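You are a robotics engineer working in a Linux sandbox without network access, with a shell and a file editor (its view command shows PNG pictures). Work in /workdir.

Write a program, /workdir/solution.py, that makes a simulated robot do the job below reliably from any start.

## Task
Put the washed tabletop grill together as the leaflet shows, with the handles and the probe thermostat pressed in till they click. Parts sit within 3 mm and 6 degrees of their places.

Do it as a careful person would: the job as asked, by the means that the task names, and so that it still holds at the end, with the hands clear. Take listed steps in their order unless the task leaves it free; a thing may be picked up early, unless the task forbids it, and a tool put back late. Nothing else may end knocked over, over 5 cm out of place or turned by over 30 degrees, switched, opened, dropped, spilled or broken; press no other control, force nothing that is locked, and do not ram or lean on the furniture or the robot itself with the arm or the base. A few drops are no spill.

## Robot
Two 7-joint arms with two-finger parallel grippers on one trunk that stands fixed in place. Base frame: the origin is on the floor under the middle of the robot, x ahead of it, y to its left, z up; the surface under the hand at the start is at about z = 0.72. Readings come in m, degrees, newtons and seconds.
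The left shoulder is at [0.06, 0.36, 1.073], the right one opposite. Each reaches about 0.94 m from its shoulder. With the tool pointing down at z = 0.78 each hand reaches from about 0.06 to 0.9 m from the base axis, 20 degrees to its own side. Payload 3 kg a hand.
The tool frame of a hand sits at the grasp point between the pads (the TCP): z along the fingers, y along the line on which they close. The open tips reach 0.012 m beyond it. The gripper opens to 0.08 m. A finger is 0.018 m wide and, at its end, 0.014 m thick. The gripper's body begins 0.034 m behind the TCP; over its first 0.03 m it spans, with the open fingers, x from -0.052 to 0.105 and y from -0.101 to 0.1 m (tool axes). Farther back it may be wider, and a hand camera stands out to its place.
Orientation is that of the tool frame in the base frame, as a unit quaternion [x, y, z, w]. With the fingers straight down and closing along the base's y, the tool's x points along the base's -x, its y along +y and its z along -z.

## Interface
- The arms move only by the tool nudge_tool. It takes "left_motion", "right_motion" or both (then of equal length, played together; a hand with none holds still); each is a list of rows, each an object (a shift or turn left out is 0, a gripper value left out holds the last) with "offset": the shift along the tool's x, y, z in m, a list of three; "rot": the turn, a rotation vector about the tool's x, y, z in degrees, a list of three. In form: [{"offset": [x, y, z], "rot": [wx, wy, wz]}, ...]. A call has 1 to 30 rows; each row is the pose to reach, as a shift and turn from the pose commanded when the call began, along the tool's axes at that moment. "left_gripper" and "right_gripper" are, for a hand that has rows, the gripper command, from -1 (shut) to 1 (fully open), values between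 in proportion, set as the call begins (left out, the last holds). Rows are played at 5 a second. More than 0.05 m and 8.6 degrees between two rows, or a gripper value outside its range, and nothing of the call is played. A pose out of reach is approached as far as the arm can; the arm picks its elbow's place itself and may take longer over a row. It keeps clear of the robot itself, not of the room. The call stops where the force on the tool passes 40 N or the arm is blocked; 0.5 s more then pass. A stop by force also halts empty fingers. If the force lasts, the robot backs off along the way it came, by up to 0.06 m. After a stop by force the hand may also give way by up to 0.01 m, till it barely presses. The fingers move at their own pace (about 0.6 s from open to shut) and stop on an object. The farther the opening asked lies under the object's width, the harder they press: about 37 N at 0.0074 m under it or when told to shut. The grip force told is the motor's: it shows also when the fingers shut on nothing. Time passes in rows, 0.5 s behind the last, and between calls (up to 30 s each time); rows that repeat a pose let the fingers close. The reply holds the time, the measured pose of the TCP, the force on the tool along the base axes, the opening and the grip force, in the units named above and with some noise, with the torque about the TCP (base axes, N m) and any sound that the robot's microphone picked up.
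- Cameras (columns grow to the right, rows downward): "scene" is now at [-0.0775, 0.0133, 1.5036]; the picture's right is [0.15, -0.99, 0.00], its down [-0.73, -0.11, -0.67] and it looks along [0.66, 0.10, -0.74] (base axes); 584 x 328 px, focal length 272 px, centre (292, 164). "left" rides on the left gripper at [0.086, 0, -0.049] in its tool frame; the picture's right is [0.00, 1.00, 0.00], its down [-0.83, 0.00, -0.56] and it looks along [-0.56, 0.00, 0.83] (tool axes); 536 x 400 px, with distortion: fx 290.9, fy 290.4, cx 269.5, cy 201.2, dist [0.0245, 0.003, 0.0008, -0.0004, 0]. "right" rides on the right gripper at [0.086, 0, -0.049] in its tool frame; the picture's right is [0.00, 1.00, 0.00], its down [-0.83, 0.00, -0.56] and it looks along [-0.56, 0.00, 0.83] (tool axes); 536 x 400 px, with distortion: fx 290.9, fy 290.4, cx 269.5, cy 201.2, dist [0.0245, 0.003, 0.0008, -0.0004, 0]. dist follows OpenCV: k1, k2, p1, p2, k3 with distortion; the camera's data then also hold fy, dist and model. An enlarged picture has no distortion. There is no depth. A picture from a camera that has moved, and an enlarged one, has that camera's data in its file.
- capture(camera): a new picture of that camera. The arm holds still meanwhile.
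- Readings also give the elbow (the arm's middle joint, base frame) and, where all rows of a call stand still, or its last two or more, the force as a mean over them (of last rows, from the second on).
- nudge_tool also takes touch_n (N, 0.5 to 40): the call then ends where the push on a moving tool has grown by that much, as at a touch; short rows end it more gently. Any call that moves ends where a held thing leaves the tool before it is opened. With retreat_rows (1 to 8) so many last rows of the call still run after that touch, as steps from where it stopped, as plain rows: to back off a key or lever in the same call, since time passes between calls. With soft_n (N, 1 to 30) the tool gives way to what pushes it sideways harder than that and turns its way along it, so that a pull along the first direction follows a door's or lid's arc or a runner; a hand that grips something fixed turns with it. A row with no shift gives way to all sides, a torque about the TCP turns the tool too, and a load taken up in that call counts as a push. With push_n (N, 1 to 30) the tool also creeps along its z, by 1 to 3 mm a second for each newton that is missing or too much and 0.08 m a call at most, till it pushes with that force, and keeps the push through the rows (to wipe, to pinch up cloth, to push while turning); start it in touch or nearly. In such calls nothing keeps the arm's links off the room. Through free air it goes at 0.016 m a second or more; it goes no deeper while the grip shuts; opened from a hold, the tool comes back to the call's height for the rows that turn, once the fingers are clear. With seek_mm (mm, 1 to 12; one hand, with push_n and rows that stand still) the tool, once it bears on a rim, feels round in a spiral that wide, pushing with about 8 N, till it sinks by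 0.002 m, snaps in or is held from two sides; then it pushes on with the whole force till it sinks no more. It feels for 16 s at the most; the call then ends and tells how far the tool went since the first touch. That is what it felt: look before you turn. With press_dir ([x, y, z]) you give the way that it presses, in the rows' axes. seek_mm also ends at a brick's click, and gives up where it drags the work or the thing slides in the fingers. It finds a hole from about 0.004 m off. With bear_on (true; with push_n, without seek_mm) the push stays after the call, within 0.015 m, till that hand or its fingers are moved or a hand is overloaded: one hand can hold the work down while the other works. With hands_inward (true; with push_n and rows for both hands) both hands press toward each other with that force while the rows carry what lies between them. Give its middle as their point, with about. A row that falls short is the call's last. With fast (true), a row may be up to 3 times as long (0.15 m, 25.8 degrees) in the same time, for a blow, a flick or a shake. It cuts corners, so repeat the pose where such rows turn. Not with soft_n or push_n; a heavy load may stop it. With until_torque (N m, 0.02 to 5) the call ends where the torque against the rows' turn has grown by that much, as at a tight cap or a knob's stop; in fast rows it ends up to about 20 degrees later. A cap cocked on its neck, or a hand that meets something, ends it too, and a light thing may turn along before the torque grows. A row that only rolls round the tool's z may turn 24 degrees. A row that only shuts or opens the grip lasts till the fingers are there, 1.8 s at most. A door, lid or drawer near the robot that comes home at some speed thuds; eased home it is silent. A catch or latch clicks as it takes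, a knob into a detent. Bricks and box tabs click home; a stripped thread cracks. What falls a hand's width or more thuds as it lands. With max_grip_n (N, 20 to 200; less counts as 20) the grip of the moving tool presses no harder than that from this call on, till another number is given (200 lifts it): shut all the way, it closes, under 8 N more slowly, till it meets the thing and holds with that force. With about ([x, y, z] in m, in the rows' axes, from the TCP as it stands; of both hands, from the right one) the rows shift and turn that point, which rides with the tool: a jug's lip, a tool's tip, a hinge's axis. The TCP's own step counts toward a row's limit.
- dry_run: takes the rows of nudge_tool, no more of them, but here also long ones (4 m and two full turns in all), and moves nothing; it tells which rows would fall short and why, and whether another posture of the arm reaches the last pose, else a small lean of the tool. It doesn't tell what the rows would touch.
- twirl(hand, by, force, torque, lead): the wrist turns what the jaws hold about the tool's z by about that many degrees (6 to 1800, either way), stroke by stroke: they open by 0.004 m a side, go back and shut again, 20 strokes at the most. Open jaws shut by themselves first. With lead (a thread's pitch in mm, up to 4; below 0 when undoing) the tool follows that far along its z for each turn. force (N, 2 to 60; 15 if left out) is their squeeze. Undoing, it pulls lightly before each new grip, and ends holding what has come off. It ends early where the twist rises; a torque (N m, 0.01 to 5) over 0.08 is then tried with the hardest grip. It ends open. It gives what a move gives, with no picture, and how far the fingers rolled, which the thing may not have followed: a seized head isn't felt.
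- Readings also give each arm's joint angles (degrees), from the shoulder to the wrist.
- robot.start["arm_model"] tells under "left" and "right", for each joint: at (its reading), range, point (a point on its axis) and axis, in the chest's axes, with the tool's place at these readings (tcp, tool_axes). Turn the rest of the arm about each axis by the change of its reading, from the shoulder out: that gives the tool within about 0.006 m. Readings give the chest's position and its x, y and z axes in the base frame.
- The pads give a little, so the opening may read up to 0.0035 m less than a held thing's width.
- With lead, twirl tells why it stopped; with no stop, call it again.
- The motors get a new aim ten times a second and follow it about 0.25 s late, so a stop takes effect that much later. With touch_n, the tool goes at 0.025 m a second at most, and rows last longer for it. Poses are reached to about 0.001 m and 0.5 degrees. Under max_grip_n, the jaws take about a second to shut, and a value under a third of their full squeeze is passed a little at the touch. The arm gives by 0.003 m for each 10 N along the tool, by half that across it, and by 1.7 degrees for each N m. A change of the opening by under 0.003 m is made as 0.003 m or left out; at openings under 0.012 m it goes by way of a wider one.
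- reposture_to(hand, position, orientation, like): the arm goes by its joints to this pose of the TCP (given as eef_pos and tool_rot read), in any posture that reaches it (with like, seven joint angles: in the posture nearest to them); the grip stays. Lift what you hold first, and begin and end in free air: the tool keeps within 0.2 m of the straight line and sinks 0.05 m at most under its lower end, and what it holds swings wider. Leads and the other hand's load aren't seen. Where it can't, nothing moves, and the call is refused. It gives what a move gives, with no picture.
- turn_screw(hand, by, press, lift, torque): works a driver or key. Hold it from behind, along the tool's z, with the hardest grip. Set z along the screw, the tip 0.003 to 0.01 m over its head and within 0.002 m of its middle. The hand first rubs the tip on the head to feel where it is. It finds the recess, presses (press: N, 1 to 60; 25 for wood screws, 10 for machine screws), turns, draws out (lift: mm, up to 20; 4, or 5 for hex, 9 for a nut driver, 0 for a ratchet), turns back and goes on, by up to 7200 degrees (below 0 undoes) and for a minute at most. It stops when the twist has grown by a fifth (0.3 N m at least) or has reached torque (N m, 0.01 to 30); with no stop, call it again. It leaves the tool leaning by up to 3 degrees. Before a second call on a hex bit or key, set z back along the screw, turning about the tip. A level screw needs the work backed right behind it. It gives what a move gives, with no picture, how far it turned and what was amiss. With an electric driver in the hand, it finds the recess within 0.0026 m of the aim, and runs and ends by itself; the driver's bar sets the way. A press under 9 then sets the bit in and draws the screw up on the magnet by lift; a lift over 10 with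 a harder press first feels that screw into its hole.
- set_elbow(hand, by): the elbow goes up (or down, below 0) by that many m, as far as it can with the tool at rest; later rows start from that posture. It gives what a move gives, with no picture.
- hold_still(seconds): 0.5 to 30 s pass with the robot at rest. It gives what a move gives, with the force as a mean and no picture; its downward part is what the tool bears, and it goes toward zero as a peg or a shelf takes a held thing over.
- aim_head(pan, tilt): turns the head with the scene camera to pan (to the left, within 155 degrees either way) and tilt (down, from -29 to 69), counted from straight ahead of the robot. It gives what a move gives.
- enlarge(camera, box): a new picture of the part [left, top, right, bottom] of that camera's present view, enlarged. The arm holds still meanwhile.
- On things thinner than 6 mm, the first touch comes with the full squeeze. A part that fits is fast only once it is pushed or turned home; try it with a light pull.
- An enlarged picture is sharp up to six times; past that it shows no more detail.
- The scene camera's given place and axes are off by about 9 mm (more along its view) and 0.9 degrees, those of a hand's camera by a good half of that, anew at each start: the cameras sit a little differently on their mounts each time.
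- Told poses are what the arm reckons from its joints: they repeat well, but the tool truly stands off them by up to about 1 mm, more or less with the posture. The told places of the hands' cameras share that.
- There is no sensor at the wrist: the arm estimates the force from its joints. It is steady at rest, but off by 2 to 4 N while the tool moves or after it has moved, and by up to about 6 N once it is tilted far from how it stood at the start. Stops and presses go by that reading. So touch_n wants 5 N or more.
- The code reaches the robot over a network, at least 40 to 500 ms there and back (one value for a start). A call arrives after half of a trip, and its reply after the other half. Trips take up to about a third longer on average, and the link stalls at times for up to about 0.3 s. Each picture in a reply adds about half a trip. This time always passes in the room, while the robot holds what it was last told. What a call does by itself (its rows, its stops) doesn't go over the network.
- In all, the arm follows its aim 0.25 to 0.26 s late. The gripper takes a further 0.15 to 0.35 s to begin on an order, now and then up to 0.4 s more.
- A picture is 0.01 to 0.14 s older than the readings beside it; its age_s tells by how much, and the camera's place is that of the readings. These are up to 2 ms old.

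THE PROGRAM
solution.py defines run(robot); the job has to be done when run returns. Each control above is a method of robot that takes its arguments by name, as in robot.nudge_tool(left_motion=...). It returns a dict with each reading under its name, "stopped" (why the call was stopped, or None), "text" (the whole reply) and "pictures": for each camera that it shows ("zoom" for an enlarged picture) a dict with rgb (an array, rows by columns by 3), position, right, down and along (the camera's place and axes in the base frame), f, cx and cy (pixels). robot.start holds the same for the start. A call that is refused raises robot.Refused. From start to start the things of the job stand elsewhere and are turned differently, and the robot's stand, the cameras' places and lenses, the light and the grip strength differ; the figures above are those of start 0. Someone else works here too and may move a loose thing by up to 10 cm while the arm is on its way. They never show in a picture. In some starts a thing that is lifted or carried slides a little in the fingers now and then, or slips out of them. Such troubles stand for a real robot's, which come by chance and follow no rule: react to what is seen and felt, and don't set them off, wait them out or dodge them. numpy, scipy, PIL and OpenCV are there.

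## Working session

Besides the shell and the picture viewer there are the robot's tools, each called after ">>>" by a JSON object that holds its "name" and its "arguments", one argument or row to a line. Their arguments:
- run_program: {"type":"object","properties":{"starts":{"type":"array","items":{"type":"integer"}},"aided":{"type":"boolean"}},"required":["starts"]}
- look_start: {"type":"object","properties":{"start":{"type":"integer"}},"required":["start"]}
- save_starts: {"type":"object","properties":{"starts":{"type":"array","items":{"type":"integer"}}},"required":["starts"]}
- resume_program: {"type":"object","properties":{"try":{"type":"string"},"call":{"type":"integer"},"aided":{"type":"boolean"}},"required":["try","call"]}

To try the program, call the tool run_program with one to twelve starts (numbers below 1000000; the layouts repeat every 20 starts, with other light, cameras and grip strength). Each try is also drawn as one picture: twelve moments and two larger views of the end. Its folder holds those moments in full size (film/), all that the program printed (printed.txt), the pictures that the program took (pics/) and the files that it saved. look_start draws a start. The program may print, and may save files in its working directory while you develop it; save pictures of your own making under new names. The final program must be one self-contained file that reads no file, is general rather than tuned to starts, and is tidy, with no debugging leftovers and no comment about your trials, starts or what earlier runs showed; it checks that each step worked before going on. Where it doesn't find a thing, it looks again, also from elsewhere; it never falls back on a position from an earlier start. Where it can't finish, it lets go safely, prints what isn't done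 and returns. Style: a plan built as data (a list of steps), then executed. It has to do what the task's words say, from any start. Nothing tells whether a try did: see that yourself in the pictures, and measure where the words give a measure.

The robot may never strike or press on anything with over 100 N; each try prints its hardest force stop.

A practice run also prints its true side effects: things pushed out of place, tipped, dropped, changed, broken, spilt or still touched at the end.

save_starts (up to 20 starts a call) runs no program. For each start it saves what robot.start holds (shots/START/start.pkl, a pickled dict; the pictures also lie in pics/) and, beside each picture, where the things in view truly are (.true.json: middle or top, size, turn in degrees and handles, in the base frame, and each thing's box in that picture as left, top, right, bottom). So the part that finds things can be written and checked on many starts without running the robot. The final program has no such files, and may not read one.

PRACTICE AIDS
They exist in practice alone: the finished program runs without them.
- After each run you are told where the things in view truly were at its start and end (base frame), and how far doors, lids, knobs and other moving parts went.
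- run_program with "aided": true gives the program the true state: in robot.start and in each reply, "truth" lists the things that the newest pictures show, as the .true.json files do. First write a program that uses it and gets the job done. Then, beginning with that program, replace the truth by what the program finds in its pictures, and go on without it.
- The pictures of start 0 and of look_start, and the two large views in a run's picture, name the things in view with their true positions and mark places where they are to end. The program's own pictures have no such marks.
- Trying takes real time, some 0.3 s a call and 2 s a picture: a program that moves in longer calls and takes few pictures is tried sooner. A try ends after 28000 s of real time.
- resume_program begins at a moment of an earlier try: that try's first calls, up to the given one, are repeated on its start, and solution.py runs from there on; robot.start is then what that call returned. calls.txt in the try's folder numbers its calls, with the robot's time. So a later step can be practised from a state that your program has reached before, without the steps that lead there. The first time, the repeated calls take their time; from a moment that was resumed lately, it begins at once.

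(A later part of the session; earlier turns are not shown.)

```bash
cd /workdir; wc src/*.py; cat src/i_job.py
```

```text
  112   401  3062 src/a_head.py
  148  1018  7972 src/b_shape.py
  218  1267  8685 src/c_parts.py
  263  1962 15282 src/d_vision.py
  282  1567 13398 src/e_arm.py
  103   806  5632 src/f_kinds.py
  130   843  6419 src/g_bench.py
  114   775  5906 src/h_planning.py
  504  2910 25624 src/i_job.py
   28   168  1411 src/j_plan.py
 1902 11717 93391 total
# --------------------------------------------------------------------------------------------------- getting about

class Pilot:
    """Moves the two arms about over the table."""

    def __init__(self, robot):
        self.robot = robot
        self.arms = Arm(robot, "right"), Arm(robot, "left")
        self.bench = None

    def travel(self, arm, pose, gap=None):
        """Takes a hand up, across at a height at which it clears everything, and down to a pose."""
        if pose is not arm.home:
            self.park(but=arm)
        speed = arm.load.kind.speed if arm.load else 1.0
        for height in min(arm.pose[2, 3], pose[2, 3]) + np.arange(0, 0.3, 0.015):
            path = arm.route(pose, height)
            if self.is_clear(arm, path, gap):
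                break
        for leg in (path[:1], path[1:], [pose]):
            distance, angle = apart(arm.pose, leg[-1])
            if distance > 3 * MM or angle > 1:
                arm.move(*leg, speed=speed, gap=gap if len(leg) > 1 else None)
            if len(leg) > 1:
                arm.raise_elbow()
        if gap is not None and abs(arm.opening - gap) > 3:
            arm.set_gap(gap)

    def is_clear(self, arm, path, gap):
        if self.bench is None:
            return True
        others = self.bench.bodies(arm.load) + [(SURROUNDINGS, self.bench.table), (TOP, self.bench.table @ mm(z=35))]
        for a, b in zip(path, path[1:]):
            step = as_step(inv(a) @ b)
            for share in np.linspace(0, 1, int(np.linalg.norm(step) / 0.03) + 2):
                if room_between(arm.bodies(a @ as_pose(step * share), gap), others, 12 * MM) < 12 * MM:
                    return False
        return True

    def park(self, but=None):
        for arm in self.arms:
            if arm is not but and apart(arm.pose, arm.home)[0] > 0.03:
                self.travel(arm, arm.home, OPEN)


# -------------------------------------------------------------------------------------------------------- looking

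RIGHT_HAND_KINDS = [CUP, THERMOSTAT, ELEMENT, WARMER, HANDLE, CHUTE, INSULATOR]
AREAS = [((0.0, 0.38), 0.36, [PLATE, REFLECTOR]),           # middle, viewing distance, and the kinds likely there
         ((0.16, 0.0), 0.24, [BACK_GUARD, SIDE_GUARD]),
         ((0.0, -0.24), 0.32, RIGHT_HAND_KINDS),
         ((0.0, -0.46), 0.34, RIGHT_HAND_KINDS)]
ANGLES = [(0, 22), (75, 22), (-75, 22), (40, 35), (-40, 35), (0, 42)]       # bearings and slants to look from
CALIBRATION_ANGLES = [(0, 15), (50, 30), (-60, 34), (-120, 34), (-180, 25), (0, 45), (25, 42), (-25, 42)]


def sight_housing(view, near, radius, grid, sweep, others=()):
    """The best fit of the housing within a radius of a pose and a sweep of turns."""
    poses = search(view, HOUSING, turn(z=heading(near)), near[:3, 3], radius, grid, sweep, keep=4)
    fits = [fit(HOUSING, pose, [view], spread(2 * grid, 2 * grid, 4, 0.6, 0.6, 1), others) for pose in poses]
    return max(fits, key=lambda found: found.score, default=Fit(near))


class Scout(Pilot):
    """Finds the housing and the parts."""

    def __init__(self, robot):
        super().__init__(robot)
        self.head = Camera(robot, "scene", np.eye(4))

    def look(self, arm, target, bearing, slant, distance, points=None):
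        """A hand camera's picture of a target, or None where that viewpoint is awkward."""
        pose = arm.viewpoint(target, bearing, slant, distance)
        if arm.strain(pose) > 5 or self.bench.room(arm.bodies(pose, OPEN)) < 0.02:
            return None
        self.travel(arm, pose, OPEN)
        return arm.picture(points)

    def inspect(self, centre, distance, points=None, first=0):
        """Two views of a spot from different sides, by whichever arm can take them."""
        views = []
        for arm in sorted(self.arms, key=lambda arm: np.linalg.norm(arm.points[0] - centre)):
            for bearing, slant in ANGLES[first:] + ANGLES[:first]:
                if len(views) < 2:
                    views += filter(None, [self.look(arm, centre, -bearing * arm.side, slant, distance, points)])
        return views

    def overview(self, points=None):
        view = self.head.picture(np.eye(4), points)
        view.blockers = [body for arm in self.arms for body in (arm.limbs(), *arm.bodies(arm.pose)[:2])]
        return view

    def find_housing(self):
        """The red housing's rough pose, from the head camera."""
        for pan, tilt in ((None, None), (0, 48), (25, 45), (-25, 45)):
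            if pan is not None:
                self.head.place = View(self.robot.aim_head(pan=pan, tilt=tilt)["pictures"]["scene"]).told
            view = self.overview()
            red, green, blue = np.moveaxis(view.smooth, 2, 0)
            mask = ((red > 1.8 * green) & (red > 1.8 * blue) & (red > 40)).astype(np.uint8)
            _, _, stats, centres = cv2.connectedComponentsWithStats(cv2.dilate(mask, np.ones((3, 3))))
            for blob in np.argsort(-stats[1:, cv2.CC_STAT_AREA])[:3] + 1:
                centre = view.ground(centres[blob], TABLE_HEIGHT + 0.04)[0]
                close = self.overview(around(centre, 0.2))
                found = sight_housing(close, shift(*centre[:2], TABLE_HEIGHT), 0.07, 2.5, 90)
                if found.score > 0.5:
                    return shift(*found.pose[:2, 3], TABLE_HEIGHT) @ turn(z=heading(found.pose))
        raise Trouble("the housing is not to be seen")

    def calibrate_hand(self, arm, housing, doubt):
        """Finds how a hand's camera truly sits; returns the housing's pose as it shows then."""
        centre = apply(housing, (0, 0, 0.05))
        ahead = np.degrees(np.arctan2(*(centre - arm.points[0])[1::-1]))
        for aside in (0, 20, -20):
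            views, sightings, arm.camera.mount[:] = [], [], np.eye(4)
            for bearing, slant in CALIBRATION_ANGLES:
                bearing = ahead + aside + bearing * arm.side
                view = len(views) < 4 and self.look(arm, centre, bearing, slant, 0.3, around(centre, 0.17))
                for level in (0, 12, -12) if view else ():
                    found = sight_housing(view, mm(z=level) @ housing, 0.05, 1.5, 8)
                    if found.score > 0.82:
                        views.append(view)
                        sightings.append(found.pose)
                        break
            if len(views) > 1:
                pad_view = arm.picture()
                pad_view.blockers = []
                pose, factor, strays = calibrate(pad_view, HOUSING, housing, doubt, views, sightings)
                if strays < 4 * MM:
                    arm.camera.focal_scale = factor
                    return pose
        raise Trouble("the %s camera cannot be calibrated" % arm.name)

    def get_bearings(self):
        """Finds the housing, and by it how the three cameras truly sit."""
        self.park()
        housing, doubt = self.find_housing(), spread(20, 20, 3, 0.1, 0.1, 5)
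        self.bench = Bench(housing)
        for arm in sorted(self.arms, key=lambda arm: np.linalg.norm(arm.points[0] - housing[:3, 3])):
            housing, doubt = self.calibrate_hand(arm, housing, doubt), spread(1, 1, 1, 0.1, 0.1, 0.15)
        self.bench = Bench(housing)
        self.park()
        view = self.overview(around(apply(housing, HOUSING.middle), 0.17))
        found = sight_housing(view, housing, 0.05, 1.5, 8)
        found = fit(HOUSING, found.pose, [view], spread(6, 6, 6, 1, 1, 1))
        self.head.mount[:] = inv(view.told) @ housing @ inv(found.pose) @ view.pose

    def examine(self, kind, pose, but=None):
        """A closer look from two sides at a place where a part seems to be."""
        shape = kind.shape
        middle = apply(pose, shape.middle)
        views = self.inspect(middle, max(0.19, shape.size), np.vstack([apply(pose, shape.frame), around(middle, 0.05)]))
        if not views:
            return Fit(pose)
        return fit(shape, pose, views, spread(2.5, 2.5, 3, 3, 3, 3, upright_at(shape, pose)), self.bench.bodies(but))
< truncated lines 206-257 >
...spots = [apply(bench.table, (x, y, 0)) for x in (-0.11, 0.11) for y in np.arange(-0.5, 0.55, 0.2)]
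        for spot in sorted(spots, key=lambda spot: np.linalg.norm(spot - last[0])):
            if not bench.loose(kind):
                self.scan(kind, spot, 0.27, first=1)
        if not bench.loose(kind):
            raise Trouble("no %s is to be found" % kind.name)

    def follow_housing(self, newest=None):
        """A view from the head; by it, the housing and what is seated in it are followed if they have moved."""
        bench = self.bench
        view = self.overview(apply(bench.housing, around((-0.02, 0, 0.06), 0.19)))
        others = bench.bodies()[1:]
        found = fit(HOUSING, bench.housing, [view], spread(1.5, 1.5, 0.1, 0.02, 0.02, 0.5), others)
        if found.score < 0.55 and found.count > 150:
            found = max(found, sight_housing(view, bench.housing, 0.12, 2.0, 60, others), key=lambda f: f.score)
        if found.score >= 0.55 and found.count > 150:
            for part in bench.parts:
                if part.seated or part is newest:
                    part.pose = found.pose @ inv(bench.housing) @ part.pose
            bench.housing = found.pose
        return view

    def close_view(self, arm, part, place, mend):
        """A hand camera's picture of a part at a place.

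        mend is the small shift that makes the hand's told pose agree with the housing. It is improved by what shows
        of the housing, applied to the view, and returned with it.
        """
        bench, shape = self.bench, part.kind.shape
        points = np.vstack([apply(pose, shape.frame) for pose in (part.pose, bench.housing @ place.pose)])
        view = arm.picture(np.vstack([points, around(points.mean(0), 0.06)]))
        doubt = spread(0.8, 0.8, 0.6, 0.1, 0.1, 0.1, inv(bench.housing) @ arm.pose)
        found = fit(HOUSING, inv(mend) @ bench.housing, [view], doubt, bench.bodies()[1:])
        if found.score > 0.6:
            mend = bench.housing @ inv(found.pose)
        view.told, view.tool = mend @ view.told, mend @ view.tool
        return view, mend


# ------------------------------------------------------------------------------------------------------- handling

def best_fit(shape, pose, views, doubt, wider, others):
    """A fit within the doubt, or within so many times that where this is clearly better."""
    near = fit(shape, pose, views, doubt, others)
    if near.score > 0.85:
        return near
    far = fit(shape, pose, views, doubt * wider, others)
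    return far if far.score > near.score + 0.07 else near


class Job(Scout):
    """Carries out the steps of the plan."""

    def __init__(self, robot):
        super().__init__(robot)
        self.origin = None          # the pose from which the held part was taken, and the shift that freed it
        self.placings = []          # each place at which a part has been let go

    def take(self, part, move):
        bench, arm, hold, shape = self.bench, move.arm, move.hold, part.kind.shape
        part.pose = part.pose @ move.pick_twin
        tool = part.pose @ hold.pose @ turn(x=move.slack)
        self.travel(arm, tool @ BACK_OFF, hold.opening)
        enough = 0.55 if bench.misses_at(part) else 0.72
        bench.misses.append((part.kind, part.middle, arm, hold))
        view = arm.picture(np.vstack([apply(part.pose, shape.frame), around(tool[:3, 3], 0.04)]))
        doubt = spread(1.5, 1.5, 1, 1, 1, 1.5, upright_at(shape, part.pose))
        found = best_fit(shape, part.pose, [view], doubt, (3, 3, 1, 1, 1, 3), bench.bodies(part))
        if found.score < enough:
            raise Lost(part, "is not where it was")
        part.pose = found.pose
        tool = part.pose @ hold.pose @ turn(x=move.slack)
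        arm.settle(tool @ mm(z=-32))
        depth = part.kind.reach_down
        touched = arm.feel(tool @ mm(z=-8), 7, 4, expected=0) or arm.feel(tool @ mm(z=depth), 5, expected=depth + 2)
        if (inv(tool) @ arm.pose)[2, 3] < -3.5 * MM:
            raise Lost(part, "is not free to be grasped")
        if touched:
            arm.move(arm.pose @ mm(z=-1), speed=0.1)
        if part.kind.sway and move.slack:
            most = np.radians(part.kind.sway)
            angle = np.clip((tool @ inv(hold.pose))[2, 1], -most, most) - part.pose[2, 1]
            arm.go(shift(*-part.pose[:3, 1] * angle * (hold.pose[2, 3] - 15 * MM)) @ arm.pose, speed=0.05)
        arm.set_gap(0)
        if not max(hold.width - 3.6, 0.7) < arm.opening < hold.width + 3 + abs(move.slack) / 4:
            raise Lost(part, "did not come between the fingers as it should")
        bench.misses.pop()
        if part.place is None and part.kind in (CHUTE, INSULATOR, HANDLE) and lean(part.pose) < 20:
            bench.holders.append(part.body)
        arm.load, arm.hold, arm.grip, part.seated = part, hold, inv(hold.pose), False
        self.origin = arm.pose @ arm.grip, self.way_out(part.place) if part.place else mm(z=30)
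        arm.swing(arm.pose, 0, 1)
        if arm.feel(self.origin[1] @ arm.pose, 14, stride=4):
            bench.misses.append((part.kind, part.middle, arm, hold))
            arm.load = None
            raise Lost(part, "is stuck")

    def way_out(self, place):
        return shift(*self.bench.housing[:3, :3] @ place.clear * MM)

    def line_up(self, part, move, mend, aside):
        """Brings the held part exactly before its place; returns the tool's pose at which it will be in there."""
        bench, arm, place = self.bench, move.arm, move.place
        target = shift(*place.pose[:3, 1] * aside * MM) @ move.target
        for _ in range(4):
            overview = self.follow_housing()
            view, mend[:] = self.close_view(arm, part, place, mend)
            doubt = spread(1.2, 0.7, 1.5, 0.7, 1.2, 0.5, inv(arm.grip))
            found = best_fit(part.kind.shape, view.tool @ arm.grip, [view, overview], doubt, (4, 2, 4, 3, 7, 3),
                             bench.bodies(part))
            if found.score < 0.5:
                raise Trouble("the %s cannot be made out in the fingers" % part.kind.name)
            arm.grip = inv(view.tool) @ found.pose
            goal = mm(z=place.drop) @ inv(mend) @ bench.housing @ target @ inv(arm.grip)
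            before = self.way_out(place) @ goal
            distance, angle = apart(arm.pose, before)
            if arm.solve(goal) is None:
                raise Trouble("the %s has turned too far in the fingers" % part.kind.name)
            if distance > 10 * MM:
                arm.move(mm(z=(arm.pose[2, 3] - before[2, 3]) / MM) @ before, speed=0.3)
            arm.settle(before)
            if distance < 4 * MM and angle < 2.5:
                break
        if place.clear[2] == 0:
            goal = self.level_with_table(arm, place, goal)
        return goal

    def level_with_table(self, arm, place, goal):
        """Sets the height at which a part goes in from the front by touching the table with it."""
        height = place.pose[2, 3] + place.drop * MM
        if arm.feel(shift(z=-height - 4 * MM) @ arm.pose, 5, expected=7):
            goal = shift(z=np.clip(arm.pose[2, 3] + height - goal[2, 3], -4 * MM, 4 * MM)) @ goal
        arm.settle(self.way_out(place) @ goal)
        return goal

    def insert(self, arm, place, goal, seek):
        """Feels the held part into its place; returns whether it has got so far that the hand may let go."""
        inward = -unit(self.way_out(place)[:3, 3])

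        def short():
            return (goal[:3, 3] - arm.pose[:3, 3]) @ inward / MM

        arm.clicked = False
        if arm.hold.hang:
            arm.feel(goal, 8, stride=2)
            goal = arm.swing(goal, 1, 0)
            arm.feel(mm(z=-5) @ goal, 5)
            return True
        arm.feel(shift(*inward * (0 if place.drop and place.clear[2] else 6 * MM)) @ goal, 8, stride=2)
        if seek and short() > place.guided:
            arm.seek(inward, 8)
        if short() > place.guided:
            return False
        if place.wall:
            seat = self.bench.housing @ place.pose
            leaning = mm(0, place.wall, 14.5) @ turn(x=-1.3 * place.wall) @ mm(z=-14)
            arm.go(seat @ leaning @ inv(seat) @ arm.pose, speed=0.04)
        return not place.clicks or self.press_home(arm, inward, goal)

    def press_home(self, arm, inward, goal):
        """Presses the held part in, ever harder, till it clicks; without a click, a light pull tells if it is fast."""
        for force, depth in ((16, 6), (25, 8), (30, 11), (35, 16)):
            if not arm.clicked and not arm.feel(shift(*inward * depth * MM) @ goal, force):
                arm.move(shift(*inward * -2 * MM) @ arm.pose, speed=0.05)
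        return arm.clicked or bool(arm.feel(shift(*inward * -8 * MM) @ arm.pose, 6))

    def put(self, part, move):
        arm, place, mend = move.arm, move.place, np.eye(4)
        tool = self.bench.housing @ move.target @ inv(arm.grip)
        if place.clear[2] == 0:
            self.travel(arm, mm(z=95) @ tool)
            _, mend = self.close_view(arm, part, place, mend)
        self.travel(arm, mm(z=place.drop + 22) @ self.way_out(place) @ tool)
        for aside in place.tries:
            goal = self.line_up(part, move, mend, aside or 0)
            if self.insert(arm, place, goal, seek=aside is None):
                self.let_go(arm)
                self.placings.append(place)
                part.pose, part.place = self.bench.housing @ place.pose @ move.place_twin, place
                return self.verify(arm, part, mend)
            arm.feel(self.way_out(place) @ goal, 14, stride=4)
        raise Trouble("the %s does not go into its place" % part.kind.name)

    def let_go(self, arm):
        arm.load = None
        if arm.squeezes:
            arm.set_gap(arm.opening + 9)
        arm.move(arm.pose @ BACK_OFF, speed=0.4)

    def verify(self, arm, part, mend):
        """Measures a part that has just been put down; returns whether it sits in its place."""
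        shape, overview = part.kind.shape, self.follow_housing(part)
        view, _ = self.close_view(arm, part, part.place, mend)
        doubt = spread(1.5, 1.5, 2, 1.5, 1.5, 1, upright_at(shape, part.pose))
        found = best_fit(shape, part.pose, [view, overview], doubt, 3, self.bench.bodies(part))
        if found.score < 0.55 or not self.is_at(part, found.pose):
            self.park()
            self.follow_housing(part)
            found = max(self.examine(part.kind, part.pose, part), self.examine(part.kind, found.pose, part),
                        key=lambda found: found.score)
        if part.place.clicks and arm.clicked and (found.score < 0.55 or apart(found.pose, part.pose)[0] < 7 * MM):
            return True
        if found.score < 0.55:
            raise Lost(part, "has not stayed in its place")
        sits = self.is_at(part, found.pose)
        if not (sits and part.place.wall):
            part.pose = found.pose
        return sits

    def is_at(self, part, pose):
        """Whether a measured pose agrees with the one that a part has in its place."""
        shape = part.kind.shape
        outward = unit(self.way_out(part.place)[:3, 3])
        proud = (apply(pose, shape.frame) - apply(part.pose, shape.frame)) @ outward
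        aside = np.linalg.norm(apply(pose, shape.middle) - part.middle)
        within = min(part.place.within + 0.5 * (self.placings.count(part.place) - 1), 4)
        return proud.max() < 4.5 * MM and aside < within * MM and apart(pose, part.pose)[1] < 6

    def put_back(self, arm):
        """Takes the held part back to where it came from, or failing that sets it down where the hand is."""
        part, (pose, way_out) = arm.load, self.origin
        tool = pose @ arm.hold.tip() @ inv(arm.grip)
        try:
            self.travel(arm, mm(z=10) @ way_out @ tool)
            if not arm.feel(way_out @ tool, 6, stride=3) and not arm.feel(tool, 7, stride=2, expected=4):
                arm.feel(mm(z=-5) @ arm.swing(tool, 1, 0), 6)
        except Trouble:
            if arm.load:
                arm.feel(mm(z=-200) @ arm.pose, 6, stride=3)
        finally:
            self.bench.lose(part)

    def recover(self, arm):
        """Frees a hand after a trouble, and sees whether the housing has kept its place."""
        if arm.load:
            self.put_back(arm)
        self.let_go(arm)
        self.park()
        self.follow_housing()

    def choose(self, kind, seat):
        """The next move by which a part of the kind gets to a seat, and the part that is moved in it."""
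        bench = self.bench
        self.find(kind)
        loose = bench.loose(kind)
        for parts, with_stops in itertools.product((list(filter(bench.is_urgent, loose)), loose), (False, True)):
            plans = [(*plan_moves(bench, self.arms, part, seat, stops_for(bench, part) if with_stops else []), part)
                     for part in parts]
            cost, moves, part = min(plans, key=lambda plan: plan[0], default=(np.inf, [], None))
            if cost < (np.inf if with_stops else 20):
                return part, moves[0]
        for other in bench.neighbours(loose[0], 0.2)[:3] if bench.misses_at(loose[0]) else []:
            move = plan_room(bench, self.arms, loose[0], seat, other)
            if move:
                return other, move
        bench.misses.append((kind, loose[0].middle, None, None))
        raise Lost(loose[0], "cannot be brought to its place by either hand")

    def attempt(self, kind, seat):
        """One pick and place on the way to a seat; returns whether a part sits there after it."""
        arm = None
        try:
            part, move = self.choose(kind, seat)
            arm = move.arm
            self.take(part, move)
            part.seated = self.put(part, move) and move.place is seat
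            return part.seated
        except Trouble as trouble:
            if isinstance(trouble, Lost):
                self.bench.lose(trouble.part)
            if arm:
                self.recover(arm)
            raise

    def carry_out(self, kind, seat):
        """Brings a part of the kind to its seat, whatever comes between, or raises the last trouble."""
        last, told = Trouble("the %s does not sit in its place" % kind.name), []
        for _ in range(14):
            try:
                if self.attempt(kind, seat):
                    return
            except Trouble as trouble:
                last, told = trouble, told + [str(trouble)]
                if not isinstance(trouble, Lost) and told.count(told[-1]) > 2:
                    break
        raise last

    def withdraw(self):
        """Sets down what a hand still holds, and takes both hands away."""
        for arm in self.arms:
            try:
                if arm.load:
                    self.recover(arm)
                self.park(but=self.arms[arm is self.arms[0]])
            except (Trouble, self.robot.Refused) as trouble:
                print("The %s hand is not clear, since %s." % (arm.name, trouble))
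```

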